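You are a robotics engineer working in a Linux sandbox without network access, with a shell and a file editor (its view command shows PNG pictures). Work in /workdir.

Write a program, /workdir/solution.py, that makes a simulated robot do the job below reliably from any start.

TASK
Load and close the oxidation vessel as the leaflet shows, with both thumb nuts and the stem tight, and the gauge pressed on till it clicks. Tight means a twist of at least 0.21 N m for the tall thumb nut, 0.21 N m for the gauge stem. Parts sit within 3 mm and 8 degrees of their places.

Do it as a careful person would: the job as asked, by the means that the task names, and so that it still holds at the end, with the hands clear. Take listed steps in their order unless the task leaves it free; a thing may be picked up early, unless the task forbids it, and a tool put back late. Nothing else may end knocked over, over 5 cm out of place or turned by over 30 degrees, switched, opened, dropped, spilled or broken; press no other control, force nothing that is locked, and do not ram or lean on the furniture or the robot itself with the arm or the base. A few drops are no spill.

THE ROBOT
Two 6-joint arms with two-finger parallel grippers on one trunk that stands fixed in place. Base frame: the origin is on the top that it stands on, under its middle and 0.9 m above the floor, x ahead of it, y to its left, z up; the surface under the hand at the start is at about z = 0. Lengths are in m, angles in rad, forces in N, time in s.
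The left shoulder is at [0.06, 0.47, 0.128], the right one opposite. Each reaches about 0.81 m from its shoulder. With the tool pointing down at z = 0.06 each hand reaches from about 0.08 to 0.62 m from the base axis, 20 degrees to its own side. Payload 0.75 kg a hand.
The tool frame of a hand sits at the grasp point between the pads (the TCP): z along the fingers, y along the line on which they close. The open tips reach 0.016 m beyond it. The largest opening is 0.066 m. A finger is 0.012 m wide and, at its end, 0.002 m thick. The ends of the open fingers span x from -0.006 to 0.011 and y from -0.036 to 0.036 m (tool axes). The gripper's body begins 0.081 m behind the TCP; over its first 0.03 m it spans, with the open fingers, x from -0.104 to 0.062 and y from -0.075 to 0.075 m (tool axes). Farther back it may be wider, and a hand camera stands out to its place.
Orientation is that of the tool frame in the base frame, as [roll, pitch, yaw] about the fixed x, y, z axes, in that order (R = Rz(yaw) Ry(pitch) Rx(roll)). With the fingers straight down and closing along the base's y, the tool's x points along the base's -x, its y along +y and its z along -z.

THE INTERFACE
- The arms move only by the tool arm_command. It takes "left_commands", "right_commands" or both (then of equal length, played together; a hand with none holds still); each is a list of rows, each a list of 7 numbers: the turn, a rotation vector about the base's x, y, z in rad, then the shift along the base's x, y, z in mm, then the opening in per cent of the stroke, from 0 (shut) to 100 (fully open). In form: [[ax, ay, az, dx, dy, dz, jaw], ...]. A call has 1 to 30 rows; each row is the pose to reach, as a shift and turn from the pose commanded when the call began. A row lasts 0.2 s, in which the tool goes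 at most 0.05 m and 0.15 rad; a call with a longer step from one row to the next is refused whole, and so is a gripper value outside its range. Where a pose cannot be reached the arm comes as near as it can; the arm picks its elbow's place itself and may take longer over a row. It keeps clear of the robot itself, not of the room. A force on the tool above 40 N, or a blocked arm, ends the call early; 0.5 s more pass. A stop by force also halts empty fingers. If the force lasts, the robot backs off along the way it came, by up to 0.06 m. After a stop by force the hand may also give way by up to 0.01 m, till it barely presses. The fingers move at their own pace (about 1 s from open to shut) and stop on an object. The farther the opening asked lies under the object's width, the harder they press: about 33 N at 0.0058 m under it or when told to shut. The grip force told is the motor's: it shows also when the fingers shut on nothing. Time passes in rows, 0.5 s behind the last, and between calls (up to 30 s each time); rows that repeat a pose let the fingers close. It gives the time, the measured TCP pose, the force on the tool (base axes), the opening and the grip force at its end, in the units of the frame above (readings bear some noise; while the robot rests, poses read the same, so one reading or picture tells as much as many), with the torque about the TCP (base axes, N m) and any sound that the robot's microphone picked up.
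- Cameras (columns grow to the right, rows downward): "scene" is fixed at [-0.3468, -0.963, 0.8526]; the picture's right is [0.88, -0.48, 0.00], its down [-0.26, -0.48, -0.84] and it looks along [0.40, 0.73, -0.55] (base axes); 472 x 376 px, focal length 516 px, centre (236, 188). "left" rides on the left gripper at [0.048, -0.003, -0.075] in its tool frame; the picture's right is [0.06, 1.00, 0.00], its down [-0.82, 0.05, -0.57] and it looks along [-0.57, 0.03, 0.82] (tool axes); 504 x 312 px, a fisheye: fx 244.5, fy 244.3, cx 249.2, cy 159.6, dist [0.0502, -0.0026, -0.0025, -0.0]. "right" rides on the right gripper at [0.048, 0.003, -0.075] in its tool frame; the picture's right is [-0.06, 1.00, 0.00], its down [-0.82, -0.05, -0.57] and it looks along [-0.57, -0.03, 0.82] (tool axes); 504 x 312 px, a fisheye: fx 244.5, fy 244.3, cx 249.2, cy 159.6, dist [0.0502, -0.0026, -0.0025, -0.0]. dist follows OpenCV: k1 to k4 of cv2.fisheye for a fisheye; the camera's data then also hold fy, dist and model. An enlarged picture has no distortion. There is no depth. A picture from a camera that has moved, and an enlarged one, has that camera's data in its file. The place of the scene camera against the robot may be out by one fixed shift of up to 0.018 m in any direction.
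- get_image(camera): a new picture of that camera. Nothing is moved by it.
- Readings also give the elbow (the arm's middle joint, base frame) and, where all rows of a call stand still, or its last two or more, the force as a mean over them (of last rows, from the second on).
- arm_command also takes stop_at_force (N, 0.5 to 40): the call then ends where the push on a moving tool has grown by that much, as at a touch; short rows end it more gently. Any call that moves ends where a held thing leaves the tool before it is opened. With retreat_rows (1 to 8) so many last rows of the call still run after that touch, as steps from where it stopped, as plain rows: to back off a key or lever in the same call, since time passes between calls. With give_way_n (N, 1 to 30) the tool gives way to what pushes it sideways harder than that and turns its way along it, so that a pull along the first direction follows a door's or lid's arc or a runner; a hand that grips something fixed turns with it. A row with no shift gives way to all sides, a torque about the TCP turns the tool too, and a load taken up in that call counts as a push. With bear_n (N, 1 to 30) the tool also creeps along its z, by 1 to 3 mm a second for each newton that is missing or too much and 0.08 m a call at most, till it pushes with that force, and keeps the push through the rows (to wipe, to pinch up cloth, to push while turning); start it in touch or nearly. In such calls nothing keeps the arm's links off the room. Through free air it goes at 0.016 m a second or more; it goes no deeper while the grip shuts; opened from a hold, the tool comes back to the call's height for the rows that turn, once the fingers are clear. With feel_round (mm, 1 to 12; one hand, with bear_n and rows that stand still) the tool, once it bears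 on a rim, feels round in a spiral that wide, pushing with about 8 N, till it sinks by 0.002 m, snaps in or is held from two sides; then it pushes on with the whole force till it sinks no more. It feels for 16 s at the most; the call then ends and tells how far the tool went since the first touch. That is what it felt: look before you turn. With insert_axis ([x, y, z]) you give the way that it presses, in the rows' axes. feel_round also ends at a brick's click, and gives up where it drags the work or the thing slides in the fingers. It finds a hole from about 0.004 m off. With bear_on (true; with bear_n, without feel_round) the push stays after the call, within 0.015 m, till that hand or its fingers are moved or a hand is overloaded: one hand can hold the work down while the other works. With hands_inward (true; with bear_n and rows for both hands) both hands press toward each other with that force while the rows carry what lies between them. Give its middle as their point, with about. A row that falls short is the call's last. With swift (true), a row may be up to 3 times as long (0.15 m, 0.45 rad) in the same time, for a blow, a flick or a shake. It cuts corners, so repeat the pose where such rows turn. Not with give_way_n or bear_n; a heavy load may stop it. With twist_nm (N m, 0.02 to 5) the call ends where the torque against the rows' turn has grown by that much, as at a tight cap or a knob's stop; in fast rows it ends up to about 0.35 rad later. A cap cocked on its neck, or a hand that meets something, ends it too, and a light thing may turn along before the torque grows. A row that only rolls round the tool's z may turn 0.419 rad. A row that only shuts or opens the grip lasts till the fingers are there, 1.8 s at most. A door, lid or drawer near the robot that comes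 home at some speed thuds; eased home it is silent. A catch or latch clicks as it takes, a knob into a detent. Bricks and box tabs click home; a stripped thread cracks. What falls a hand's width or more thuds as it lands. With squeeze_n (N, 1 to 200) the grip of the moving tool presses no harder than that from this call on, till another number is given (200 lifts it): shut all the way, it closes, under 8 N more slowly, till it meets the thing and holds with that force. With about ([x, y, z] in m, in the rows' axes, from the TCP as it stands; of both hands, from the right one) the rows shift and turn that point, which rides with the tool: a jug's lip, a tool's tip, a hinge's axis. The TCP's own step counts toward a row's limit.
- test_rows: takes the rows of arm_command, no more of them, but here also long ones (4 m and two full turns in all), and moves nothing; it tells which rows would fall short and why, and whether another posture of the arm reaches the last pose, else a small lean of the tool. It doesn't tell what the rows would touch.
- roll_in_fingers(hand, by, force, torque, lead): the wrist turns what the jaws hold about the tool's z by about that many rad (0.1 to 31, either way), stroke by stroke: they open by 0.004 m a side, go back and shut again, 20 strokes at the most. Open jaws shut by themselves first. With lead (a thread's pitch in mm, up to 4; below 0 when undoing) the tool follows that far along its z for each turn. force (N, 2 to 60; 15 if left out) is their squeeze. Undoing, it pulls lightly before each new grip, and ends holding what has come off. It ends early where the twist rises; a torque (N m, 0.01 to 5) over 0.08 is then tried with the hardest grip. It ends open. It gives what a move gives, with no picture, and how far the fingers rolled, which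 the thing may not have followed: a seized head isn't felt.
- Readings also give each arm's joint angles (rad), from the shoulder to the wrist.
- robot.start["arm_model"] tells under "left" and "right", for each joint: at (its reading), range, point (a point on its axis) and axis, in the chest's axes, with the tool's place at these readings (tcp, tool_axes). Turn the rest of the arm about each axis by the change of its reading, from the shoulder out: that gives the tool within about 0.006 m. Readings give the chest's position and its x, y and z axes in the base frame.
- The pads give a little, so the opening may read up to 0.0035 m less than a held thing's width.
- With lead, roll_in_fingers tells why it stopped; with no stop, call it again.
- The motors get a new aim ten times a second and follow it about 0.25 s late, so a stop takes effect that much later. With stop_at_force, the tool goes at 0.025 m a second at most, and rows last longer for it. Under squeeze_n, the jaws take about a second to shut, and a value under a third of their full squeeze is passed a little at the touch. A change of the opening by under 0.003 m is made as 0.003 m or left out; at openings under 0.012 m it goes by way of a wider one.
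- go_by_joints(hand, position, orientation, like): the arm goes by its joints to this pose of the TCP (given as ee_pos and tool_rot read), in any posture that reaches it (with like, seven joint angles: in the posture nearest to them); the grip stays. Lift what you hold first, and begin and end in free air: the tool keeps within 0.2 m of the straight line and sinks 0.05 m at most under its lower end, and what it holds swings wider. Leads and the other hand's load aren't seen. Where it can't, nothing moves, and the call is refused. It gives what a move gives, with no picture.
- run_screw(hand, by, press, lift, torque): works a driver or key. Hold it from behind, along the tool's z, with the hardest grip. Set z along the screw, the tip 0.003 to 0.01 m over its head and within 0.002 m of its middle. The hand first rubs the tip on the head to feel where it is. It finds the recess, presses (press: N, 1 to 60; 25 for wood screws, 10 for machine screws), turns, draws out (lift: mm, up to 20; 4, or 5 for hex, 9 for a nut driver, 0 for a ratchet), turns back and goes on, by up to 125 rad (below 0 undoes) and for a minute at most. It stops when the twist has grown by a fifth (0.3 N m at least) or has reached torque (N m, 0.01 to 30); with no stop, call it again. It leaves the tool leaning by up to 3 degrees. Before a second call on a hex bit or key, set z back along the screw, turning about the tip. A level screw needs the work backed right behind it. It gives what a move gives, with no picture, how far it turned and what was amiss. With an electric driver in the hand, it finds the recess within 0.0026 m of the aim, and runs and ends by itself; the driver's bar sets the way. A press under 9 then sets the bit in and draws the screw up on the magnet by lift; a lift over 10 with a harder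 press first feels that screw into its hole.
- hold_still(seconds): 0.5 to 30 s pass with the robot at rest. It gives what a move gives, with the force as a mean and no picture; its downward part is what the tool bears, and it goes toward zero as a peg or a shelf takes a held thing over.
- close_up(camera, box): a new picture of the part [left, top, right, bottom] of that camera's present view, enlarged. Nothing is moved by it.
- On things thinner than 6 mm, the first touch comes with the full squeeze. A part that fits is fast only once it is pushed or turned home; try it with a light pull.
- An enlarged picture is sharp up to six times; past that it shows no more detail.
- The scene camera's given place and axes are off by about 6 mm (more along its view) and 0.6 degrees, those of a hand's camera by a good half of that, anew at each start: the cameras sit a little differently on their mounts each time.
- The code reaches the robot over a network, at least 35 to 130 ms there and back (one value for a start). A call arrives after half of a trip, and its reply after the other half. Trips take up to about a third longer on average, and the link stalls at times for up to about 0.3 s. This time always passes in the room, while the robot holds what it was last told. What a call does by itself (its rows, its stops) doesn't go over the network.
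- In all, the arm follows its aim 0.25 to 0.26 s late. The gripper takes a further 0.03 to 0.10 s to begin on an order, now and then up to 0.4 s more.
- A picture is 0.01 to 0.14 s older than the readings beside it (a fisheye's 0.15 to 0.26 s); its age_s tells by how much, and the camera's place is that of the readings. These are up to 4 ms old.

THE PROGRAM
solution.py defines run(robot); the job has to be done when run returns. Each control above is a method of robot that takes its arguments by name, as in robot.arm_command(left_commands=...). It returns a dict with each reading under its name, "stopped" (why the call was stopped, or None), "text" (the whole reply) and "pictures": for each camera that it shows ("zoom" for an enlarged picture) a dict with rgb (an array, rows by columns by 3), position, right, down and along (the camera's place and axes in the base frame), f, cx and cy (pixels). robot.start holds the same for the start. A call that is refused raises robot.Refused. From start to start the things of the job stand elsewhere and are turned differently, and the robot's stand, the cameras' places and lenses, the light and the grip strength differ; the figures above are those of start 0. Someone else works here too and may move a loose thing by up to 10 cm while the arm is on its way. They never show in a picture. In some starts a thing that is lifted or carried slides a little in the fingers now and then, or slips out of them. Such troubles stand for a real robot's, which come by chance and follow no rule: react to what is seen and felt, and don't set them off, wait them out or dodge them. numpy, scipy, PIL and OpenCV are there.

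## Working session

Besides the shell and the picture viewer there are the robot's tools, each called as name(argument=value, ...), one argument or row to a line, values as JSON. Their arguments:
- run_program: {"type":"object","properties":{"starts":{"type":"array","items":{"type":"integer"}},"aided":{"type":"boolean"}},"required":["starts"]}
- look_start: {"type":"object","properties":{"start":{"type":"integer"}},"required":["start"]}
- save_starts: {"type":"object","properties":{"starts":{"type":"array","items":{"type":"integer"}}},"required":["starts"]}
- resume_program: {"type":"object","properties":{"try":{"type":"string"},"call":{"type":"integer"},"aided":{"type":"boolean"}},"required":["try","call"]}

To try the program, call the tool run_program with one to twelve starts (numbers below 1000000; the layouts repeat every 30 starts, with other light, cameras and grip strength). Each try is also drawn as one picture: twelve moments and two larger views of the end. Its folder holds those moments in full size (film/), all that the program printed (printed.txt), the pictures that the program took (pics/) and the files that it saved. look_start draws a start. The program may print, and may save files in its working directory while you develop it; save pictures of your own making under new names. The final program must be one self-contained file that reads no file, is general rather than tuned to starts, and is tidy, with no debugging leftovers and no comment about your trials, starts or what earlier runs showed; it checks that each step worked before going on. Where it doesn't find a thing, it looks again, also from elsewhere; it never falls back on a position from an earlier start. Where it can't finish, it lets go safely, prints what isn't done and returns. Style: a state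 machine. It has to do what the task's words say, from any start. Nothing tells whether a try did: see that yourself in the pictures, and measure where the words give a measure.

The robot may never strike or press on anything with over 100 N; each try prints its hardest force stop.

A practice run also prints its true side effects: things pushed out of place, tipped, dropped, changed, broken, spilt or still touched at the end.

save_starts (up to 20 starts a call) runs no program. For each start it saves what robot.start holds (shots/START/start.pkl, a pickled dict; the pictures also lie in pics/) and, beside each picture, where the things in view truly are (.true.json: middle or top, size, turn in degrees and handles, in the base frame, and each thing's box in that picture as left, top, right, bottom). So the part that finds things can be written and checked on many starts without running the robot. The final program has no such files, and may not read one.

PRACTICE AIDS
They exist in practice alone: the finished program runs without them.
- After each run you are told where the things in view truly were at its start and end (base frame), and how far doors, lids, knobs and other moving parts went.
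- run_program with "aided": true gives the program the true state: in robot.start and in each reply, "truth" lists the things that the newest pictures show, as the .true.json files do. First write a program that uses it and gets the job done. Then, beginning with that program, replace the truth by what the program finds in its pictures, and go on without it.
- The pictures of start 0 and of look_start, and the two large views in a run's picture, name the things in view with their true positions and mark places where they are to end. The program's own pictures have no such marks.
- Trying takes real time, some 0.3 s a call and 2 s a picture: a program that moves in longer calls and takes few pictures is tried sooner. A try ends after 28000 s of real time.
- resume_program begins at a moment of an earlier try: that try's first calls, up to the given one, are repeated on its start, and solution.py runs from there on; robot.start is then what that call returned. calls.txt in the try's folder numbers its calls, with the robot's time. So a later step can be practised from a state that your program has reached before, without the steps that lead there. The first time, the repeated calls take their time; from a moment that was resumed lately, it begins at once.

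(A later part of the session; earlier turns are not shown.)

```bash
cd /workdir && cat src/00_head.py src/30_arm.py
```

```text
"""Loads and closes the oxidation vessel.

The hand cameras find every part by fitting its known shape to the edges in a
picture. The arms are calibrated against the finger tips and the bolted-down
vessel. A state machine then takes the parts one by one, in the leaflet's
order, through find, grasp, place and check.

Lengths are in metres, except in the shape tables, which are in millimetres.
"""
import collections
import functools
import itertools

import cv2
import numpy as np
from scipy.optimize import least_squares
from scipy.spatial.transform import Rotation

MM = 0.001
UP = np.array([0.0, 0.0, 1.0])


# ---------------------------------------------------------------- geometry

def turn(vector):
    """Rotation matrix of a rotation vector."""
    return cv2.Rodrigues(np.asarray(vector, float))[0]


def turn_vector(matrix):
    return Rotation.from_matrix(matrix).as_rotvec()


def unit(v):
    return v / (np.linalg.norm(v, axis=-1, keepdims=True) + 1e-12)


def wrap(angle, period=2 * np.pi):
    return (angle + period / 2) % period - period / 2


def swing(a, b):
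    """Shortest rotation that takes direction a to direction b."""
    axis = np.cross(a, b)
    return turn(unit(axis) * np.arctan2(np.linalg.norm(axis), a @ b))


class Pose:
    """A place p and an orientation R."""

    def __init__(self, p=(0, 0, 0), R=None):
        self.p = np.array(p, float)
        self.R = np.eye(3) if R is None else np.array(R, float)

    def __matmul__(self, other):
        return Pose(self.at(other.p), self.R @ other.R)

    def at(self, points):
        """Points of this frame, in the outer frame."""
        return np.asarray(points) @ self.R.T + self.p

    def local(self, points):
        """Points of the outer frame, in this frame."""
        return (np.asarray(points) - self.p) @ self.R

    def inverse(self):
        return Pose(-self.p @ self.R, self.R.T)

    def moved(self, shift, spin=(0, 0, 0), about=None):
        """This pose turned about a point (its own by default), then shifted."""
        about = self.p if about is None else about
        S = turn(spin)
        return Pose(about + S @ (self.p - about) + shift, S @ self.R)

    def up(self, height):
        return Pose(self.p + height * UP, self.R)

    @property
    def axis(self):
        return self.R[:, 2]

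    @property
    def yaw(self):
        return np.arctan2(self.R[1, 0] - self.R[0, 1], self.R[0, 0] + self.R[1, 1])

    @property
    def lean(self):
        return np.arccos(np.clip(self.R[2, 2], -1, 1))


def upright(p, yaw=0.0):
    return Pose(p, turn(yaw * UP))


def hand_turn(yaw, tilt=0.0, roll=0.0):
    """Fingers down, camera facing the heading yaw; a positive tilt raises the camera."""
    return turn(yaw * UP) @ np.diag([-1.0, 1.0, -1.0]) @ turn([0, tilt, 0]) @ turn([roll, 0, 0])


# --------------------------------------------------------------------- arm

TOOL = np.array([[0.0, 0, 1], [0, 1, 0], [-1, 0, 0]])
LOWEST = np.array([-2.9, 0.22, 0.38, -1.9, 0.3, -2.88])
HIGHEST = np.array([2.9, 2.6, 2.75, 1.9, 2.13, 2.88])
PLAY = np.array([6, 11, 6, 3.5, 3.5, 8]) * 0.001
TIP = np.array([0, 0, 15.5]) * MM


class Linkage:
    """Kinematics: heading, shoulder, elbow, forearm roll, wrist pitch, wrist roll."""

    def __init__(self, model, chest):
        points = np.array(model["point"])
        self.shoulder = points[1] + chest
        self.upper = np.linalg.norm(points[3] - points[1])
        self.fore = np.linalg.norm(points[5] - points[3])
        self.hand = np.linalg.norm(model["tcp"] - points[5])

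    def elbow(self, q):
        return self.shoulder + self.upper * turn(q[0] * UP) @ [np.cos(q[1]), 0, np.sin(q[1])]

    def pose(self, q):
        R = turn(q[0] * UP) @ turn([0, q[2] - q[1], 0])
        wrist = self.elbow(q) + self.fore * R[:, 0]
        R = R @ turn([q[3], 0, 0]) @ turn([0, q[4], 0]) @ turn([q[5], 0, 0]) @ TOOL
        return Pose(wrist + self.hand * R[:, 2], R)

    def joints(self, pose):
        w = pose.p - self.hand * pose.axis - self.shoulder
        a, b = self.upper, self.fore
        bend = np.arccos(np.clip((w @ w - a * a - b * b) / (2 * a * b), -1, 1))
        heading = np.arctan2(w[1], w[0])
        lift = np.arctan2(w[2], np.hypot(w[0], w[1])) + np.arctan2(b * np.sin(bend), a + b * np.cos(bend))
        M = (turn(heading * UP) @ turn([0, bend - lift, 0])).T @ pose.R @ TOOL.T
        return np.array([heading, lift, bend, np.arctan2(M[1, 0], -M[2, 0]),
                         np.arccos(np.clip(M[0, 0], -1, 1)), np.arctan2(M[0, 1], M[0, 2])])


def finger_points(opening, levels):
    """Corners of both fingers' cross-sections at the given z of the tool frame."""
    back = (15.5 * MM - np.array(levels) * MM)[:, None]
    section = np.array([[8.6, 0], [3.8, 0], [-1.1, 0], [-1.1, 2.1], [3.8, 2.1], [8.6, 2.1]]) * MM
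    growth = np.array([[0.2, 0.1], [0, 0.1], [-0.36, 0.1], [-0.3, 0.42], [0, 0.42], [0.2, 0.42]])
    x, y = (section + back[..., None] * growth).reshape(-1, 2).T
    z = np.repeat(np.array(levels) * MM, len(section))
    return [np.c_[x, side * (y + opening / 2), z] for side in (1, -1)]


def box_points(xs, ys, zs):
    sides = [np.linspace(a, b, 2 + int((b - a) / 22)) * MM for a, b in (xs, ys, zs)]
    return np.array(list(itertools.product(*sides)))


HAND_BODY = np.vstack([box_points((-21, 21), (-75, 75), (-100, -80)), box_points((-30, 28), (-75, 75), (-112, -106)),
                       box_points((40, 64), (-14, 14), (-95, -68)), box_points((-104, -40), (-26, 26), (-150, -98)),
                       box_points((-35, 35), (-35, 35), (-230, -120))])


def told_camera(picture):
    axes = np.array([picture["right"], picture["down"], picture["along"]]).T
    return Pose(picture["position"], Rotation.from_matrix(axes).as_matrix())


class Trouble(Exception):
    """A step cannot go on as planned."""


class Arm:
    """One arm with its gripper and camera. All poses are true ones, as far as calibrated."""

    def __init__(self, robot, side, sounds):
        self.robot, self.side, self.sign, self.sounds = robot, side, 1 if side == "left" else -1, sounds
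        self.links = Linkage(robot.start["arm_model"][side], robot.start["chest position"])
        self.read(robot.start)
        self.lens = {key: robot.start["pictures"][side][key] for key in ("f", "cx", "cy", "dist")}
        self.mount = self.told_mount = Pose(np.array([47.9, -2.85 * self.sign, -74.3]) * MM, Rotation.from_euler(
            "xyz", [-0.6125, 0.0007, np.pi / 2 - 0.06 * self.sign]).as_matrix())
        self.errors = np.zeros(9)
        self.aim, self.slack = self.q, np.zeros(6)
        self.jaw = 100.0

    def read(self, reply):
        self.reply = reply
        turned = Rotation.from_euler("xyz", reply[self.side + "_tool_rot"]).as_matrix()
        self.q = self.links.joints(Pose(reply[self.side + "_ee_pos"], turned))
        self.opening = reply[self.side + "_grip_width"]
        self.sounds.append(reply.get("heard") or "")

    @property
    def pose(self):
        return self.links.pose(self.q + self.errors[:6])

    @property
    def aimed(self):
        """Where the tool would be if nothing held it back."""
        return self.links.pose(self.aim + self.errors[:6])

    def camera(self, q, errors):
        """The camera's pose, given the errors of the joint readings and of its mount's angles."""
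        return self.links.pose(q + errors[:6]) @ self.mount.moved(0, errors[6:])

    def joints(self, pose):
        return self.links.joints(pose) - self.errors[:6]

    def reaches(self, pose, spare=0.0):
        q = self.joints(pose)
        return bool(np.all((q > LOWEST + spare) & (q < HIGHEST - spare)))

    def nearest(self, pose):
        """The pose itself, or one next to it that the joints allow. Where it is too far, the hand leans."""
        hinge = unit(np.cross(pose.p - self.links.shoulder, UP))
        for lean in np.arange(0, 0.9, 0.01):
            q = self.joints(pose.moved(0, lean * hinge))
            if q[2] > LOWEST[2] and q[4] < HIGHEST[4]:
                break
        return self.links.pose(np.clip(q, LOWEST - 0.04, HIGHEST + 0.04) + self.errors[:6])

    def path(self, start, goal, step, spin, straight=True):
        """Poses from start to goal, along a straight line or as if the joints moved evenly."""
        a, b = self.links.joints(start), self.links.joints(goal)
        marks = [self.links.pose(q) for q in np.linspace(a, b, 5)]
        count = 1 + int(4 * max(max(np.linalg.norm(y.p - x.p) / step, np.linalg.norm(turn_vector(y.R @ x.R.T)) / spin)
                                for x, y in zip(marks, marks[1:])))
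        shares = np.arange(1, count + 1) / count
        poses = [self.links.pose(a + (b - a) * t) for t in shares]
        if not straight:
            return poses
        spun = turn_vector(goal.R @ start.R.T)
        steady = np.linalg.norm(spun) < 0.2 and abs(b[5] - a[5]) < 3
        return [Pose(start.p + (goal.p - start.p) * t, turn(spun * t) @ start.R if steady else pose.R)
                for t, pose in zip(shares, poses)]

    def order(self, q):
        """What the motors must be told for the joints to rest at q, against weight and friction."""
        forearm = np.cos(q[2] - q[1])
        return q + PLAY * self.slack + [0, 0.024 * np.cos(q[1]) + 0.006 * forearm, -0.01 * forearm, 0, 0, 0]

    def send(self, orders, **options):
        """Sends joint orders as rows, the first being the one in force; False if the robot stopped early."""
        here, *poses = map(self.links.pose, orders)
        rows = [[*turn_vector(pose.R @ here.R.T).tolist(), *((pose.p - here.p) / MM).tolist(), self.jaw]
                for pose in poses]
        self.read(self.robot.arm_command(**{self.side + "_commands": rows}, **options))
        if self.reply["stopped"]:
            self.aim = self.q
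        return not self.reply["stopped"]

    def follow(self, poses, trust=1.0, rest=0, **options):
        """Runs through the poses; False if the robot stopped early.

        trust is the share of the final miss that later moves make up for: none where the tool may touch.
        """
        orders = [self.order(self.aim)]
        for q in map(self.joints, poses):
            self.slack, self.aim = np.clip(self.slack + (q - self.aim) / 0.003, -1, 1), q
            a, b = self.links.pose(orders[-1]), self.links.pose(self.order(q))
            parts = 1 + int(max(np.linalg.norm(b.p - a.p) / 0.047, np.linalg.norm(turn_vector(b.R @ a.R.T)) / 0.138))
            orders += list(np.linspace(orders[-1], self.order(q), parts + 1)[1:])
        orders += orders[-1:] * rest
        if not all(self.send(orders[first:first + 31], **options) for first in range(0, len(orders) - 1, 30)):
            return False
        self.aim = self.aim + trust * (self.q - self.aim)
        return True

    def move(self, goal, speed=0.15, **options):
        return self.follow(self.path(self.aimed, goal, 0.2 * speed, 0.125), **options)

    def lead_in(self, goal):
        """The last poses before a goal. Coming the same way each time, the joints stick the same way."""
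        back = 0.012 * UP + 0.007 * unit(np.cross(UP, goal.p - self.links.shoulder))
        return [self.nearest(goal.moved(back * share)) for share in (1, 1, 0.93, 0.8, 0.62, 0.42, 0.23, 0.08)] + [goal]

    def approach(self, goal, within, tries=4, point=(0, 0, 0)):
        """Backs off a little and comes down on the goal, till a point of the tool is right over its place."""
        poses = self.lead_in(goal)
        for k in range(tries):
            self.follow(self.path(self.aimed, poses[0], 0.01, 0.1)[:-1] + poses, 1 / (1 + k), rest=1)
            miss = goal.at(point) - self.pose.at(point)
            log("   approach", miss * 1000)
            if np.linalg.norm(miss * [1, 1, 0.12]) < within * (1 + 0.15 * k):
                break

    def push(self, shift, speed=0.04, rest=1, **options):
        """Moves on from where the tool aims, expecting a touch."""
        return self.move(self.aimed.moved(shift), speed, trust=0, rest=rest, **options)

    def back_off(self, distance, way=None):
        """Draws the hand back along its fingers, or along the given way."""
        tool = self.pose
        self.aim = self.q
        self.move(self.nearest(tool.moved(distance * (-tool.axis if way is None else way))), 0.08, rest=1)

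    def spin(self, angle, step=0.4, **options):
        """Rolls the wrist; gives how far it has turned."""
        start, axis = self.q[5], self.links.pose(self.order(self.aim)).axis
        rows = [[*(axis * part).tolist(), 0, 0, 0, self.jaw] for part in np.linspace(0, angle, 2 + int(abs(angle) / step))]
        self.read(self.robot.arm_command(**{self.side + "_commands": rows[1:]}, **options))
        self.aim, self.slack[5] = np.r_[self.aim[:5], self.q[5]], np.sign(angle)
        return self.q[5] - start

    @property
    def twist(self):
        """The torque with which the fingers turn a thing, the wrist's own friction included."""
        return -self.pose.axis @ self.reply[self.side + "_moment"]

    def bear(self, force, rows):
        """Presses straight down with a force."""
        self.send([self.aim] * (1 + rows), bear_n=force, insert_axis=[0, 0, -1])
        self.aim = self.q

    def open_to(self, width, **options):
        self.jaw = float(np.clip((width + 0.7 * MM) / (0.68 * MM), 0, 100)) if width > 0 else 0.0
        self.send([self.aim] * 2, **options)

    def snap(self, box):
        """An enlarged picture, with the joint readings and the opening that go with it."""
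        picture = self.robot.close_up(camera=self.side, box=[int(edge) for edge in box])["pictures"]["zoom"]
        self.q = self.links.joints(told_camera(picture) @ self.told_mount.inverse())
        return picture, self.q, self.opening

    def view(self, shot):
        picture, q, opening = shot
        tool = self.links.pose(q + self.errors[:6])
        fingers = [tool.at(points) for points in finger_points(opening - 1 * MM, (16, -45))]
        return View(picture, self.camera(q, self.errors), fingers)

    def box_round(self, points, margin):
        """The square of the camera's picture that holds the points."""
        v = self.camera(self.q, self.errors).local(points)
        aside = np.hypot(v[:, 0], v[:, 1]) + 1e-9
        angle = np.arctan2(aside, v[:, 2])
        bent = self.lens["f"] * angle * (1 + self.lens["dist"][0] * angle ** 2)
        pixels = np.clip([self.lens["cx"], self.lens["cy"]] + v[:, :2] * (bent / aside)[:, None], 0, [504, 312])
        half = np.clip(np.ptp(pixels, axis=0).max() / 2 + self.lens["f"] * margin / np.linalg.norm(v, axis=1).min(),
                       42, 130)
        x, y = np.clip((pixels.min(0) + pixels.max(0)) / 2, half, np.array([504, 312]) - half)
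        return x - half, y - half, x + half, y + half

    def look(self, points, margin=0.008):
        return self.view(self.snap(self.box_round(points, margin)))

    def find_camera(self, shots):
        """Sets the camera's place on the hand by the outline of the finger tips, which all shots share."""
        picture, _, opening = shots[0]
        picture = dict(picture, rgb=np.percentile([shot[0]["rgb"] for shot in shots], 75, axis=0))
        corners = np.array([[8.6, 0, 15.5], [-1.1, 0, 15.5], [-12.4, 3.05, -15.8], [8.6, 2.06, 15.5], [15, 15.3, -15.8]])
        corners = corners * MM + [0, opening / 2, 0]
        points, along = [], []
        for side in ([1, 1, 1], [1, -1, 1]):
            for a, b, count, first, last in ((0, 1, 8, 0.15, 0.85), (1, 2, 14, 0.06, 0.7), (3, 4, 14, 0.06, 0.45)):
                way = corners[b] - corners[a]
                points += [(corners[a] + way * t) * side for t in np.linspace(first, last, count)]
                along += [way * side] * count
        points, along, view, shift = np.array(points), np.array(along), View(picture, self.mount), np.zeros(3)
        for reach in (40, 25, 12, 6, 3, 3):
            pixels = view.pixel(points - shift)
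            way = unit(view.pixel(points - shift + 0.01 * along) - pixels)
            normal = np.c_[way[:, 1], -way[:, 0]]
            inside = np.repeat(pixels.reshape(2, -1, 2).mean(1), len(pixels) // 2, 0)
            normal *= np.sign(((pixels - inside) * normal).sum(1))[:, None]
            offset, clear = nearest_edges(view, pixels, normal, np.zeros(len(pixels)), np.ones(len(pixels)), reach)
            found = pixels + normal * offset[:, None]
            best = least_squares(lambda s: ((view.pixel(points - s * MM) - found) * normal).sum(1) * clear,
                                 shift / MM, loss="cauchy", f_scale=reach / 4)
            shift = best.x * MM
        if np.mean((abs(best.fun) < 1.5) & (clear > 0.5)) < 0.6:
            raise Trouble("the %s camera does not show the finger tips" % self.side)
        self.mount = self.mount.moved(shift)
```

```bash
cd /workdir && cat src/60_scene.py src/55_find.py src/50_survey.py
```

```text
# ------------------------------------------------------------------- scene

ROUND = np.vstack([np.eye(3), -np.eye(3)])


class Scene(Room):
    """The room with the vessel and its parts, and the looks that keep track of them."""

    def __init__(self, arms):
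        super().__init__(arms)
        self.arms = arms
        self.vessel = Thing("vessel", VESSEL, seated=True)
        self.sightings = []
        self.empty_places = []
        self.seen = None
        liner, head = Part("liner", self.vessel), Part("head", self.vessel)
        cover, stem = Part("cover", liner), Part("stem", head)
        self.parts = [liner, Part("coil", liner), cover, Part("spring", cover), Part("ring", cover), head,
                      *[Part(name, self.vessel, x) for name in ("washer", "nut") for x in (STUD, -STUD)],
                      Part("gasket", head), stem, Part("gauge", stem)]
        self.things += [self.vessel] + self.parts

    def stack(self, without=None):
        """The vessel and all that is seated on it, as one shape."""
        shape = VESSEL
        for part in self.parts:
            if part.seated and part is not without and part.name != "coil":
                shape = shape.plus(part.shape, self.vessel.pose.inverse() @ part.pose)
        return shape

    def sight_vessel(self, arm, shot, blur):
        """Adds a picture of the vessel to the calibration; False if it does not show it well."""
        view, known = arm.view(shot), sum(sighting[0] is arm for sighting in self.sightings)
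        found = fit(view, VESSEL, [self.vessel.pose], spread(0.03 / (1 + known) ** 0.6, 0.06), tries=8)
        if found.quality < 0.48 or found.count < 200:
            return False
        self.sightings.append((arm, shot[1], view.camera.inverse() @ found.pose, blur))
        self.vessel.pose = calibrate(self.sightings, self.arms, self.vessel.pose)
        return True

    def find_vessel(self, shots):
        rests, fits = resting(VESSEL, 0, 12)[:6], []
        for arm, shot in shots:
            view = arm.view(shot)
            for pose in search(view, VESSEL, rests, keep=1):
                found = fit(view, VESSEL, [pose], spread(0.02, (0.06, 0.06, 0.2)), tries=2)
                if found.count > 100 and np.linalg.norm(found.pose.p[:2]) > 0.12:
                    fits.append((found.quality * min(found.count, 300), found.pose, view, arm, shot))
        fits.sort(key=lambda entry: -entry[0])
        for _, pose, _, arm, shot in fits:
            if not self.sightings:
                same = {view: other for _, other, view, _, _ in fits if np.linalg.norm(other.p - pose.p) < 0.09}
                self.vessel.pose = headed(VESSEL, pose, same)
            if np.linalg.norm(pose.p - self.vessel.pose.p) < 0.09:
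                self.sight_vessel(arm, shot, 2.5)
        if not self.sightings:
            raise Trouble("the vessel is not to be seen")

    def locate(self, parts, shots, fallen=False, surer=0.0):
        """Looks for the parts in the shots and sets the poses of those that it finds."""
        views, stack = [arm.view(shot) for arm, shot in shots], [(self.stack(), self.vessel.pose)]
        for view in views:
            view.hide(self.leaflet.at(list(itertools.product([0], (-0.215, 0.215), (0, 0.31)))))
            for part in self.parts:
                if part.pose and not part.seated:
                    view.hide(part.skin)
        for name, kind in KINDS.items():
            wanted = [part for part in parts if part.name == name]
            rests = kind.standing + (kind.fallen if fallen else kind.lying if kind.thread else [])
            places = self.candidates(views, kind, rests, stack, kind.sure + surer) if wanted else ()
            for part, (score, pose, each) in zip(wanted, places):
                part.pose = part.last_seen = headed(HEAD, pose, each) if name == "head" and pose.lean < 0.3 else pose
                log("located", name, round(score, 2), part.middle, np.degrees(pose.lean).round())
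                if kind.flat and (pose.p[2] > RIB_LEVEL or not fallen):
                    self.find_ribs([arm.view(shot) for arm, shot in shots], part)
                for view in views:
                    view.hide(each.get(view, pose).at(kind.shape.skin()))

    def candidates(self, views, kind, rests, others, least):
        """The places where the views show a part of this kind with at least that score, the surest first."""
        shape, tried = kind.shape, []
        for view in views:
            for pose in search(view, shape, rests):
                middle = pose.at(shape.middle)
                known = any(np.linalg.norm(middle - other.at(shape.middle)) < 0.012
                            and (score > 0.5 or np.linalg.norm(other.R - pose.R) < 0.3) for score, other, _ in tried)
                if (not known and abs(middle[1] - self.vessel.pose.p[1]) < 0.52 and likeness(view, shape, pose) > 0.1
                        and self.distance(middle[None], self.boards)[0] > 0):
                    found = judge(views, shape, pose, others)
                    tried.append(judge(views, shape, found[1], others) if found[0] > 0.6 * kind.sure else found)
        sure = []
        for score, pose, each in sorted(tried, key=lambda found: -found[0]):
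            middle = pose.at(shape.middle)
            score *= 0.7 ** sum(its is kind and np.linalg.norm(middle - place) < 0.02 for its, place in self.empty_places)
            if score > least and all(np.linalg.norm((middle - other.at(shape.middle))[:2]) > 1.9 * shape.radius
                                     for _, other, _ in sure):
                sure.append((score, pose, each))
        log("  candidates", [round(found[0], 2) for found in sorted(tried, key=lambda found: -found[0])[:6]])
        return sure

    def find_ribs(self, views, part):
        """Finds the board that a flat part lies on, and so the way its rib runs."""
        board = self.boards[part.name == "gasket"]
        pose = find_board(views, board, part)
        part.rib_heading = pose and pose.yaw + np.pi / 2
        board.pose = pose or board.pose

    def hiding(self, part):
        """The things near a part that may hide some of it."""
        return [(thing.shape, thing.pose) for thing in [self.vessel] + self.parts if thing is not part and thing.pose
                and np.linalg.norm(thing.middle - part.middle) < thing.shape.size + part.shape.size + 0.03]

    def as_seen(self, pose):
        """A place on the vessel, by the latest sight of the vessel."""
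        return self.seen @ self.vessel.pose.inverse() @ pose

    def sight(self, arm, part, doubt):
        """Fits a resting part again; gives its pose as seen from where the hand is."""
        if part.seated:
            self.inspect(arm, part, min(doubt, 4 * MM))
            return self.as_seen(part.pose)
        kind, guess, lean, others = part.kind, part.pose, 0.03 + 5 * doubt, self.hiding(part)
        if guess.lean < (0.3 if part.name == "spring" else 0.12):
            guess, lean = guess.moved(0, turn_vector(swing(guess.axis, UP)), part.middle), 0.012
        rests = [rest.moved(part.middle * [1, 1, 0]) for rest in kind.standing + kind.fallen if doubt > 5 * MM]
        view = arm.look(part.skin, 0.006 + 2.5 * doubt)
        close = spread((doubt, doubt, 1.5 * MM + 0.25 * doubt), (lean, lean, 0.02 + 10 * doubt))
        loose = spread((doubt + 2 * MM, doubt + 2 * MM, 5 * MM), 0.15 if rests or kind.flat else 2 * lean)
        found = fit_anyhow(view, part.shape, guess, close, [guess] + rests, loose, others)
        if part.name == "head" and rests and found.pose.lean < 0.3:
            found = fit_ears(view, found.pose, close, others)
        if found.quality < 0.24:
            self.empty_places.append((part.kind, part.middle))
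            part.pose = None
            raise Trouble("the %s is not where it was" % part.name)
        part.pose = part.last_seen = found.pose
        return found.pose

    def sight_held(self, arm, part, view, others=()):
        """Fits the held part; it may have slid, swivelled and turned between the pads."""
        tool = arm.pose
        held, grip = tool @ part.in_hand, tool.at([3.5 * MM, 0, 12 * MM])
        swivel = 0.015 if part.name == "spring" else 0.11
        close = spread((1.2 * MM, 0.5 * MM, 1.2 * MM), (0.015, 0.03, 0.03), tool.R)
        found = fit_anyhow(view, part.shape, held, close,
                           [held.moved(0, k * swivel * tool.R[:, 1], grip) for k in (0, -0.8, 0.8, -2, 2, -4, 4)],
                           spread((5 * MM, 0.7 * MM, 5 * MM), (0.03, swivel, 0.03), tool.R), others)
        if part.name == "head":
            found = fit_ears(view, found.pose, close, others)
        if found.quality < 0.22:
            raise Trouble("the %s is not seen in the hand" % part.name)
        part.in_hand = tool.inverse() @ found.pose

    def sight_both(self, arm, part, doubt):
        """Fits the held part and the vessel in one picture; gives the pose of the part's base as seen from here."""
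        held, stack = arm.pose @ part.in_hand, self.stack()
        entry = part.seat(height=part.kind.entry - part.kind.seat)
        view = arm.look(np.vstack([held.at(part.shape.skin()), entry.at(0.035 * ROUND)]))
        self.sight_held(arm, part, view, [(stack, self.seen)])
        found = fit(view, stack, [self.seen], spread((doubt, doubt, min(doubt, 2.5 * MM)), 0.01),
                    [(part.shape, arm.pose @ part.in_hand)])
        if found.quality < 0.22:
            raise Trouble("the vessel is not seen under the %s" % part.name)
        self.seen = found.pose
        return self.as_seen(part.base.pose)

    def inspect(self, arm, part, doubt):
        """Takes a picture of the part's seat, and fits the vessel in it."""
        seat = self.as_seen(part.seat())
        view = arm.look(seat.at(np.vstack([part.shape.skin(), 0.035 * ROUND])))
        self.seen = fit(view, self.stack(part), [self.seen], spread(doubt, 0.01), [(part.shape, seat)]).pose
        return view

    def off_seat(self, view, part):
        """The fit of a part against its seat, or None if the view does not show it there."""
        seat, others = self.as_seen(part.seat()), [(self.stack(part), self.seen)]
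        found = fit_anyhow(view, part.shape, seat, spread((MM, MM, 1.5 * MM + part.kind.thread / 2), 0.02),
                           [seat] + [seat @ pose for pose in part.kind.hooked],
                           spread((2.5 * MM, 2.5 * MM, 6 * MM), (0.12, 0.12, 0.03)), others)
        if part.name in ("head", "washer", "stem"):
            there = found.quality > 0.37 + 0.4 * min(found.pose.lean, 0.55)
        else:
            there = found.quality > 0.27 and (part.name in ("coil", "nut")
                                              or likeness(view, part.shape, found.pose, others) > 0.6)
        if part.name == "head":
            found.pose = headed(HEAD, found.pose, {view: found.pose})
        found.pose = seat.inverse() @ found.pose
        log("inspect", part.name, found.quality, there, found.pose.p * 1000, np.degrees(found.pose.lean))
        sunk = found.pose.p[2] < -(3 if part.name == "ring" else 6) * MM - part.kind.thread / 2
        return found if there and found.count > 70 and not sunk else None
# ----------------------------------------------------------------- finding

LEAFLET_LEAN = 0.52
LEAFLET_ROWS = np.array([8, 96, 184, 272]) * MM
LEAFLET_COLUMNS = [(-202, 8, 272), (-121, 8, 272), (-40, 8, 272), (40, 96, 272), (81, 8, 96), (121, 96, 272), (202, 8, 272)]


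def support(views, points, along, dark_left=0):
    """How clearly the views show an edge through each point; bare table counts against it."""
    total = np.zeros(points.shape[:-1], np.float32)
    for view in views:
        pixels = view.pixel(points)
        seen = view.sees(pixels)
        x, y = unit(view.pixel((points + MM * along)[seen]) - pixels[seen]).T
        column, row = (pixels[seen] / 3).astype(int).T + BORDER
        maps = view.edge_maps(3)[row, column]
        total[seen] += (maps[:, 0] * (y * y - x * x) - maps[:, 1] * 2 * x * y - 0.08
                        + 2 * dark_left * (maps[:, 5] * x - maps[:, 4] * y))
    return total


def find_leaflet(views, vessel):
    """The leaflet's pose: x out of its face, y along its foot. Its printed grid shows where it is."""
    def face(x, yaw):
        return Pose([x, vessel.p[1], 0], turn((np.pi + yaw) * UP) @ turn([0, -LEAFLET_LEAN, 0]))

    faces = [face(x, yaw) for x in vessel.p[0] + np.arange(0.1, 0.4, 0.004) for yaw in np.arange(-0.5, 0.5, 0.02)]
    rows = np.array(list(itertools.product([0], np.arange(-0.4, 0.3, 0.025), LEAFLET_ROWS[:3]))) * [1, -1, 1]
    scores = support(views, np.array([pose.at(rows) for pose in faces]), np.array([pose.R[None, :, 1] for pose in faces]))
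    grid = [([0, y, z], [0, 1, 0]) for y in np.arange(-0.2, 0.21, 0.02) for z in LEAFLET_ROWS]
    grid += [([0, y * MM, z * MM], [0, 0, 1]) for y, low, high in LEAFLET_COLUMNS for z in range(low + 5, high, 10)]
    points, along = np.array(grid).transpose(1, 0, 2)
    poses = [faces[k] @ Pose([0, y, 0]) for k in np.argsort(-np.maximum(scores, 0).sum(1))[:25]
             for y in np.arange(-0.3, 0.4, 0.004)]
    scores = support(views, np.array([pose.at(points) for pose in poses]), np.array([along @ pose.R.T for pose in poses]))
    log("leaflet", scores.sum(1).max())
    return poses[scores.sum(1).argmax()]


def find_board(views, board, part):
    """The pose of the dark board on one of whose ribs the part lies, or None."""
    corners = board.half * [[1, 1, 0], [-1, 1, 0], [-1, -1, 0], [1, -1, 0], [1, 1, 0]]
    sides = [(a + (b - a) * t, unit(b - a)) for a, b in zip(corners, corners[1:])
             for t in np.arange(0.005, np.linalg.norm(b - a), 0.01) / np.linalg.norm(b - a)]
    points, along = np.array(sides).transpose(1, 0, 2)
    poses = [upright([*part.middle[:2], 0], yaw) @ Pose([-rib, 0, 0])
             for rib in part.kind.ribs for yaw in np.arange(0, 2 * np.pi, 0.04)]
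    shifts = np.array(list(itertools.product((-0.005, 0, 0.005), (-0.005, 0, 0.005), [BOARD_TOP])))[:, None, None]
    points, along = np.array([pose.at(points) for pose in poses]), np.array([along @ pose.R.T for pose in poses])
    scores = sum(support([view], points + shifts, along, 1).sum(2).max(0) for view in views
                 if view.sees(view.pixel(part.middle + 0.03 * np.vstack([np.eye(3), -np.eye(3)]))).any())
    log("board", board.name, np.max(scores))
    return poses[np.argmax(scores)] if np.max(scores) > 15 else None


def search(view, shape, rests, keep=3):
    """The likeliest poses of a shape, in any of its resting ones, wherever the view shows more than bare table."""
    busy = np.linalg.norm(view.edge_maps(2)[BORDER:-BORDER, BORDER:-BORDER, :2], axis=2) > 0.3
    if shape.warm_share > 0.2:
        busy &= view.paint[::2, ::2, 1] > 0.15
    starts = []
    for row, column in np.argwhere(busy.reshape(6, 42, 6, 42).sum((1, 3)) > 12):
        place = np.array([column, row]) * 84.0 + 42
        for rest in rests if view.ray(place)[2] < -0.4 else ():
            middle = rest.at(shape.middle)
            seen = Outline(view, shape, rest.moved(view.on_level(place, middle[2]) - middle), (), 6.0, margin=44)
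            if len(seen.pixels) >= 10:
                shift, score = seen.best_shift(view, 44)
                starts.append((score, rest.moved(view.on_level(place + shift, middle[2]) - middle)))
    chosen = []
    for score, pose in sorted(starts, key=lambda start: -start[0]):
        if len(chosen) < keep and all(np.linalg.norm(pose.at(shape.middle) - other.at(shape.middle)) > 0.02
                                      for other in chosen):
            chosen.append(pose)
    return chosen


def headed(shape, pose, poses):
    """The pose turned about its axis till the shape's two ears match the views, given where each one shows it."""
    def score(spin):
        outlines = {view: Outline(view, shape, one @ upright([0, 0, 0], pose.yaw + spin - one.yaw), (), 6.0)
                    for view, one in poses.items()}
        return (1 - 0.04 * abs(spin)) * sum(seen.best_shift(view, 3)[1] * len(seen.pixels)
                                            for view, seen in outlines.items())

    return pose @ upright([0, 0, 0], max(np.arange(-31, 32) * 0.05, key=score))


def fit_ears(view, pose, stiffness, others):
    """Fits the head near a pose, however it is turned about its axis."""
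    return fit(view, HEAD, [pose, headed(HEAD, pose, {view: pose})], stiffness, others)


def judge(views, shape, pose, others):
    """How surely the views show the shape near this pose, where they put it, and where each one does."""
    doubt = spread((0.009, 0.009, 0.005), (0.12, 0.12, 0.3) if pose.lean > 0.3 else (0.02, 0.02, 0.2))
    shares, scores, poses = [], [], {}
    for view in views:
        share = view.sees(view.pixel(pose.at(shape.skin()))).mean()
        if share > 0.6:
            found = fit(view, shape, [pose], doubt, others, tries=1)
            if found.count > 0.5 * len(Outline(view, shape, found.pose).pixels):
                shares.append(share ** 3)
                scores.append(found.quality * likeness(view, shape, found.pose, others))
                poses[view] = found.pose
    if not shares:
        return 0.0, pose, poses
    weights = np.multiply(shares, np.power(scores, 3)) + 1e-9
    best = list(poses.values())[weights.argmax()]
    middle = np.average([one.at(shape.middle) for one in poses.values()], 0, weights)
    return np.dot(shares, scores) / (sum(shares) + 0.2), best.moved(middle - best.at(shape.middle)), poses
# ------------------------------------------------------------------ survey

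WIDE = (130, 0, 370, 240)


def calibrate(sightings, arms, vessel):
    """Sets the arms' errors so that all sightings agree on one upright vessel; gives its pose."""
    top = [0, 0, 0.07]
    doubt = np.tile([0.03, 0.02, 0.02, 0.05, 0.05, 0.05, 0.006, 0.006, 0.006], len(arms))

    def misses(x):
        place, errors = upright([x[0], x[1], 0], x[2]), dict(zip(arms, x[3:].reshape(-1, 9)))
        out = [x[3:] / doubt]
        for arm, q, seen, blur in sightings:
            pose = arm.camera(q, errors[arm]) @ seen
            out += [(pose.at(top) - place.at(top)) / (blur * MM), turn_vector(pose.R @ place.R.T) / (blur * 0.008)]
        return np.concatenate(out)

    x = least_squares(misses, np.r_[vessel.p[:2], vessel.yaw, np.ravel([arm.errors for arm in arms])],
                      loss="soft_l1", x_scale=0.01).x
    for arm, errors in zip(arms, x[3:].reshape(-1, 9)):
        arm.errors = errors
    return upright([x[0], x[1], 0], x[2])
```

```bash
cd /workdir && cat dev/cp.py dev/sv.py dev/mock.py; ls runs/041_start113/cp | tail -20; cat src/10_shape.py | sed -n 60,130p
```

```text
# load_cp(run, call) -> job from a checkpoint, offline
exec(open('/workdir/dev/sv.py').read())
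import io
class _R:
    class Refused(Exception): pass
def load_cp(run,tag):
    f=sorted(glob.glob('/workdir/runs/%s*/cp/%s*.pkl'%(run,tag)))[0]
    S={**globals(),**{'K'+k:v for k,v in KINDS.items()},'robot':_R,'refused':_R.Refused}
    class U(pickle.Unpickler):
        def persistent_load(s,k): return S[k] if isinstance(k,str) else {**k[1],'rgb':cv2.imdecode(k[2],1)}
        def find_class(s,m,n): return globals()[n] if n in globals() and isinstance(globals()[n],type) else super().find_class(m,n)
    return U(open(f,'rb')).load()[1]
# helpers: load a saved survey (runs 022-024) into the current classes
exec(open('/workdir/dev/lib.py').read()); os.chdir('/tmp')
if 'log' not in globals():
    def log(*a):
        if os.environ.get('V'): print(*a)
NAMES={'liner':'glass liner','coil':'copper coil','cover':'white liner cover','spring':'hold-down spring','ring':'black seal ring','head':'steel vessel head','washer':'steel washer','nut':'tall thumb nut','gasket':'copper gasket','stem':'gauge stem','gauge':'pressure gauge'}
def calfile(k): return sorted(glob.glob('/workdir/runs/02[234]_start%d/snaps.pkl'%k))[-1].replace('snaps','cp_cal')
def load_scene(k):
    calls,S,D,_=pickle.load(open(calfile(k),'rb'))
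    class R: start=S
    arms=[Arm(R,s,[]) for s in('left','right')]
    def un(d):
        if d[0]=='Pic': return {**d[1],'rgb':cv2.imdecode(d[1]['rgb'],1)}
        return Pose(d[1],d[2]) if d[0]=='Pose' else arms[d[1]=='right'] if d[0]=='Arm' else [un(y) for y in d[1]] if d[0]=='L' else d[1]
    for a,d in zip(arms,D[3:5]):
        for key in('mount','errors'): setattr(a,key,un(d[key]))
    sc=Scene(arms); sc.vessel.pose=un(D[2]['pose']); sc.shots=un(D[0]['shots']); T={}
    for side,box,seen in pickle.load(open(calfile(k).replace('cp_cal','snaps'),'rb')):
        for nm,ts in seen.items():
            for t in ts:
                L=T.setdefault(nm,[])
                if not any(np.linalg.norm(np.subtract(t['centre'],u['centre']))<.01 for u in L): L.append(t)
    sc.truth=T
    return sc
def load_found(k):
    sc=load_scene(k); P,B,L,_=pickle.load(open('/workdir/cal/found%d.pkl'%k,'rb'))
    for p,(pose,rib) in zip(sc.parts,P): p.pose=p.last_seen=pose and Pose(*pose); p.rib_heading=rib
    for b,pose in zip(sc.boards,B): b.pose=pose and Pose(*pose)
    sc.leaflet=Pose(*L); return sc
# whole state machine with ideal kinematics and stubbed vision: finds Python errors and planning dead ends
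exec(open('/workdir/dev/sv.py').read())
import traceback
class Mock:
    class Refused(Exception): pass
    def __init__(s,S): s.start=S; s.r={k:v for k,v in S.items()}; s.r.update(stopped=None,text=''); s.t=0; s.calls=0; s.pics=0
    def pose(s,side): return Pose(s.r[side+'_ee_pos'],rpy(s.r[side+'_tool_rot']))
    def arm_command(s,left_commands=None,right_commands=None,**o):
        side='left' if left_commands else 'right'; rows=np.array(left_commands or right_commands); assert 1<=len(rows)<=30,len(rows)
        prev=np.zeros(7); P=s.pose(side)
        for row in rows:
            d=turn_vector(turn(row[:3])@turn(prev[:3]).T); roll=np.linalg.norm(np.cross(d,P.axis))<.01 and not row[3:6].any()
            assert np.linalg.norm(row[3:6]-prev[3:6])<=50 and np.linalg.norm(d)<=(.419 if roll else .15),(row,prev); prev=row
        P=P.moved(rows[-1,3:6]*MM,rows[-1,:3]); s.t+=.65+.2*len(rows); s.calls+=1
        s.r=dict(s.r,stopped=None,heard='snap' if 'bear_n' in o else None); s.r[side+'_moment']=[0,0,.35 if s.job.part.turns_left<.05 else .06]; s.r[side+'_ee_pos']=P.p; s.r[side+'_tool_rot']=Rotation.from_matrix(P.R).as_euler('xyz')
        s.r[side+'_grip_width']=rows[-1,6]*.00066 if rows[-1,6] else s.job.move.hold.width
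        return s.r
    def roll_in_fingers(s,hand,**k): s.t+=20; s.r[hand+'_grip_width']=.04; return dict(s.r,stopped='the twist at the wrist rose to the torque asked for')
    def close_up(s,camera,box):
        a=s.job.arms[camera=='right']; C=s.pose(camera)@a.told_mount; s.pics+=1; s.t+=.3
        return dict(pictures=dict(zoom=dict(rgb=np.zeros((504,504,3),np.uint8),position=C.p,right=C.R[:,0],down=C.R[:,1],along=C.R[:,2],f=600,cx=252,cy=252)))
def fit(view,shape,guesses,*a,**k): return Fit(guesses[0],.8,300)
def tz(n): return []
def likeness(*a): return 1
def headed(s,p,e): return p
def log(*a):
    if a[0]=='way': print('[way',job.state.__name__,job.part.name,a[1],']',end=' ')
PLAY=PLAY*0; Arm.order=lambda s,q:q
for k in (range(int(sys.argv[1]),30,int(sys.argv[2])) if len(sys.argv)==3 else map(int,sys.argv[2:])):
    sc=load_found(k); t0=time.time(); r=Mock(pickle.load(open(calfile(k),'rb'))[1]); job=r.job=Job(r)
    S=job.scene; S.leaflet=sc.leaflet; S.vessel.pose=upright(sc.vessel.pose.p,np.pi/2)
    for a,b in zip(S.parts+S.boards,sc.parts+sc.boards): a.pose=a.last_seen=b.pose; a.rib_heading=getattr(b,'rib_heading',None)
    S.parts[5].pose=upright(S.parts[5].pose.p,np.radians(sc.truth[NAMES['head']][0]['yaw']))
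    S.locate=lambda parts,*a,**k:[setattr(p,'pose',p.last_seen) for p in parts]
    S.seen=S.vessel.pose; job.state=job.choose; print('==',k,end=' ')
    try: job.run()
    except Exception: traceback.print_exc(limit=-3,file=sys.stdout)
    print('   sim %.0f s, %d moves, %d pics, cpu %.0f'%(r.t,r.calls,r.pics,time.time()-t0),flush=True)
0211_plan_head.pkl
0211_recover_head.pkl
0213_examine_head.pkl
0215_find_head.pkl
0215_plan_head.pkl
0215_recover_head.pkl
0217_examine_head.pkl
0219_find_head.pkl
0219_plan_head.pkl
0219_recover_head.pkl
0221_examine_head.pkl
0223_find_head.pkl
0223_plan_head.pkl
0223_recover_head.pkl
0225_examine_head.pkl
0227_clear_hands_head.pkl
0227_give_up_head.pkl
0227_plan_head.pkl
0227_recover_head.pkl
0229_report_head.pkl
    def edges(self, eye, step):
        """Points on the rims and outlines as seen from eye, and their directions."""
        points, along = [], []
        for x, y, r, z in self.rims:
            count = max(10, int(2 * np.pi * r / step))
            a = 2 * np.pi * (np.arange(count) + 0.5) / count
            points.append(np.c_[x + r * np.cos(a), y + r * np.sin(a), np.full(count, z)])
            along.append(np.c_[-np.sin(a), np.cos(a), np.zeros(count)])
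        for x, y, r, z0, z1 in self.sides:
            away = np.hypot(eye[0] - x, eye[1] - y)
            if away > 1.05 * r:
                count = max(3, int((z1 - z0) / step))
                z = z0 + (z1 - z0) * (np.arange(count) + 0.5) / count
                for side in (1, -1):
                    a = np.arctan2(eye[1] - y, eye[0] - x) + side * np.arccos(r / away)
                    points.append(np.c_[np.full(count, x + r * np.cos(a)),
                                        np.full(count, y + r * np.sin(a)), z])
                    along.append(np.tile(UP, (count, 1)))
        return np.vstack(points), np.vstack(along)

    def cast(self, eye, rays):
        """How far each ray from eye runs till it meets the part, and the colour there."""
        x, y, r0, z0, r1, z1, colour = self.faces.T
        slope = (r1 - r0) / (z1 - z0)
        dx, dy, dz = rays.T[:, :, None]
        ex, ey, er, dr = eye[0] - x, eye[1] - y, r0 + slope * (eye[2] - z0), slope * dz
        a = dx * dx + dy * dy - dr * dr
        b = ex * dx + ey * dy - er * dr
        square = (er * dx - ex * dr) ** 2 + (er * dy - ey * dr) ** 2 - (ex * dy - ey * dx) ** 2
        root = np.sqrt(np.maximum(square, 0))
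        depth = np.full(a.shape, np.inf)
        for t in ((-b - root) / a, (-b + root) / a):
            share = (eye[2] + t * dz - z0) / (z1 - z0)
            depth = np.where((square > 0) & (t > 0) & (share >= 0) & (share <= 1) & (t < depth), t, depth)
        nearest = depth.min(1)
        return nearest, np.where(np.isfinite(nearest), colour[depth.argmin(1)], PLAIN).astype(int)


def washer(colour, inner, outer, thick, at=(0, 0)):
    return body(colour, inner, 0, outer, 0, outer, thick, inner, thick, inner, 0, at=at)


def ears(bottom, top):
    """The tapered arms from the middle out to the studs; they only hide what is behind them."""
    return [body(PLAIN, 0, bottom, r, bottom, r, top, 0, top, at=(side * x, 0), edges=False)
            for side in (1, -1) for x, r in ((38, 13), (50, 10.5))]


STUD = 62
VESSEL = Shape(
    body(PLAIN, 51.8, 0, 51.8, 7.2, 30, 7.2, 30, 80),
    body(PLAIN, 30, 80, 30.9, 80, 30.9, 87.9, 24.9, 87.9, 23.7, 86.7, 23.7, 20, 0, 20),
    *[body(PLAIN, 0, 78, 11.8, 78, 11.8, 87.9, 3.8, 87.9, 3.8, 110, 0, 110, at=(x, 0)) for x in (STUD, -STUD)],
    *[body(PLAIN, 4.1, 7.2, 4.1, 9.4, 0, 9.4, at=at) for at in itertools.product((30.5, -30.5), repeat=2)],
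    *ears(81, 87))
LINER = Shape(body(BLUE, 23.1, 71.7, 23.1, 77.4), body(CLEAR, 23, 0, 23, 84, 20.5, 84))
COIL = Shape(body(WARM, 16.3, 1, 18.8, 1, 18.8, 73, 16.3, 73, 16.3, 1))
COVER = Shape(body(WHITE, 0, 0, 20, 0, 20, 3.2, 23, 3.2, 23, 8, 22, 9, 7.5, 9, 7.5, 15.5, 6, 17, 0, 17))
SPRING = Shape(body(DULL, 8.9, 1.5, 10.6, 1.5, 10.6, 14.5, 8.9, 14.5, 8.9, 1.5))
RING = Shape(washer(BLACK, 23.8, 29.5, 3))
HEAD = Shape(body(PLAIN, 0, 0, 31, 0, 31, 8, 28, 8, 28, 38, 26, 40, 4.7, 40, 4.7, 49.3, 4, 50, 0, 50),
             *[washer(PLAIN, 4.72, 12, 8, at=(x, 0)) for x in (STUD, -STUD)], *ears(0, 7.5))
WASHER = Shape(washer(SHINY, 4.8, 10, 2))
NUT = Shape(body(WARM, 4.2, 20, 4.2, 1, 5.4, 0, 7.8, 0, 7.8, 26.2),
            body(BLACK, 7.8, 26.2, 13.9, 26.2, 13.9, 38.6, 12.5, 40, 0, 40))
GASKET = Shape(washer(WARM, 5.4, 12, 2))
STEM = Shape(body(DULL, 0, 0, 13.8, 0, 13.8, 16, 6, 16, 6, 44),
             body(WARM, 6, 44, 9.25, 44, 9.25, 60, 8.3, 61, 5.5, 61, 4.1, 59.5, 4.1, 49))
GAUGE = Shape(body(WARM, 0, 0, 3.1, 0, 3.7, 0.6, 3.7, 10.9, 8.6, 10.9, 8.6, 18.2),
              body(PLAIN, 8.6, 18.2, 24.2, 18.2, 26, 20, 26, 37.3, 23.5, 38.5),
              body(WHITE, 23.5, 38.5, 0, 38.5), body(BLACK, 1.85, 38.5, 1.85, 39, 0, 39))
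```

```bash
cd /workdir && grep -n "head" runs/041_start113/printed.txt | head -40; ls runs/041_start113; ls shots | head -50
```

```text
1:plan: no arm can take the head to its place
2:plan: no arm can take the head to its place
3:plan: no arm can take the head to its place
4:plan: no arm can take the head to its place
5:plan: no arm can take the head to its place
6:plan: no arm can take the head to its place
7:plan: no arm can take the head to its place
8:plan: no arm can take the head to its place
9:plan: no arm can take the head to its place
10:plan: no arm can take the head to its place
11:Not done: head, washer, washer, nut, nut, gasket, stem, gauge
calls.txt
cp
film
film.png
fits
log.txt
pics
printed.txt
solution.py
0
1
10
11
12
13
14
15
16
17
18
19
2
20
21
22
23
24
25
26
27
28
29
3
4
5
6
7
8
9
```

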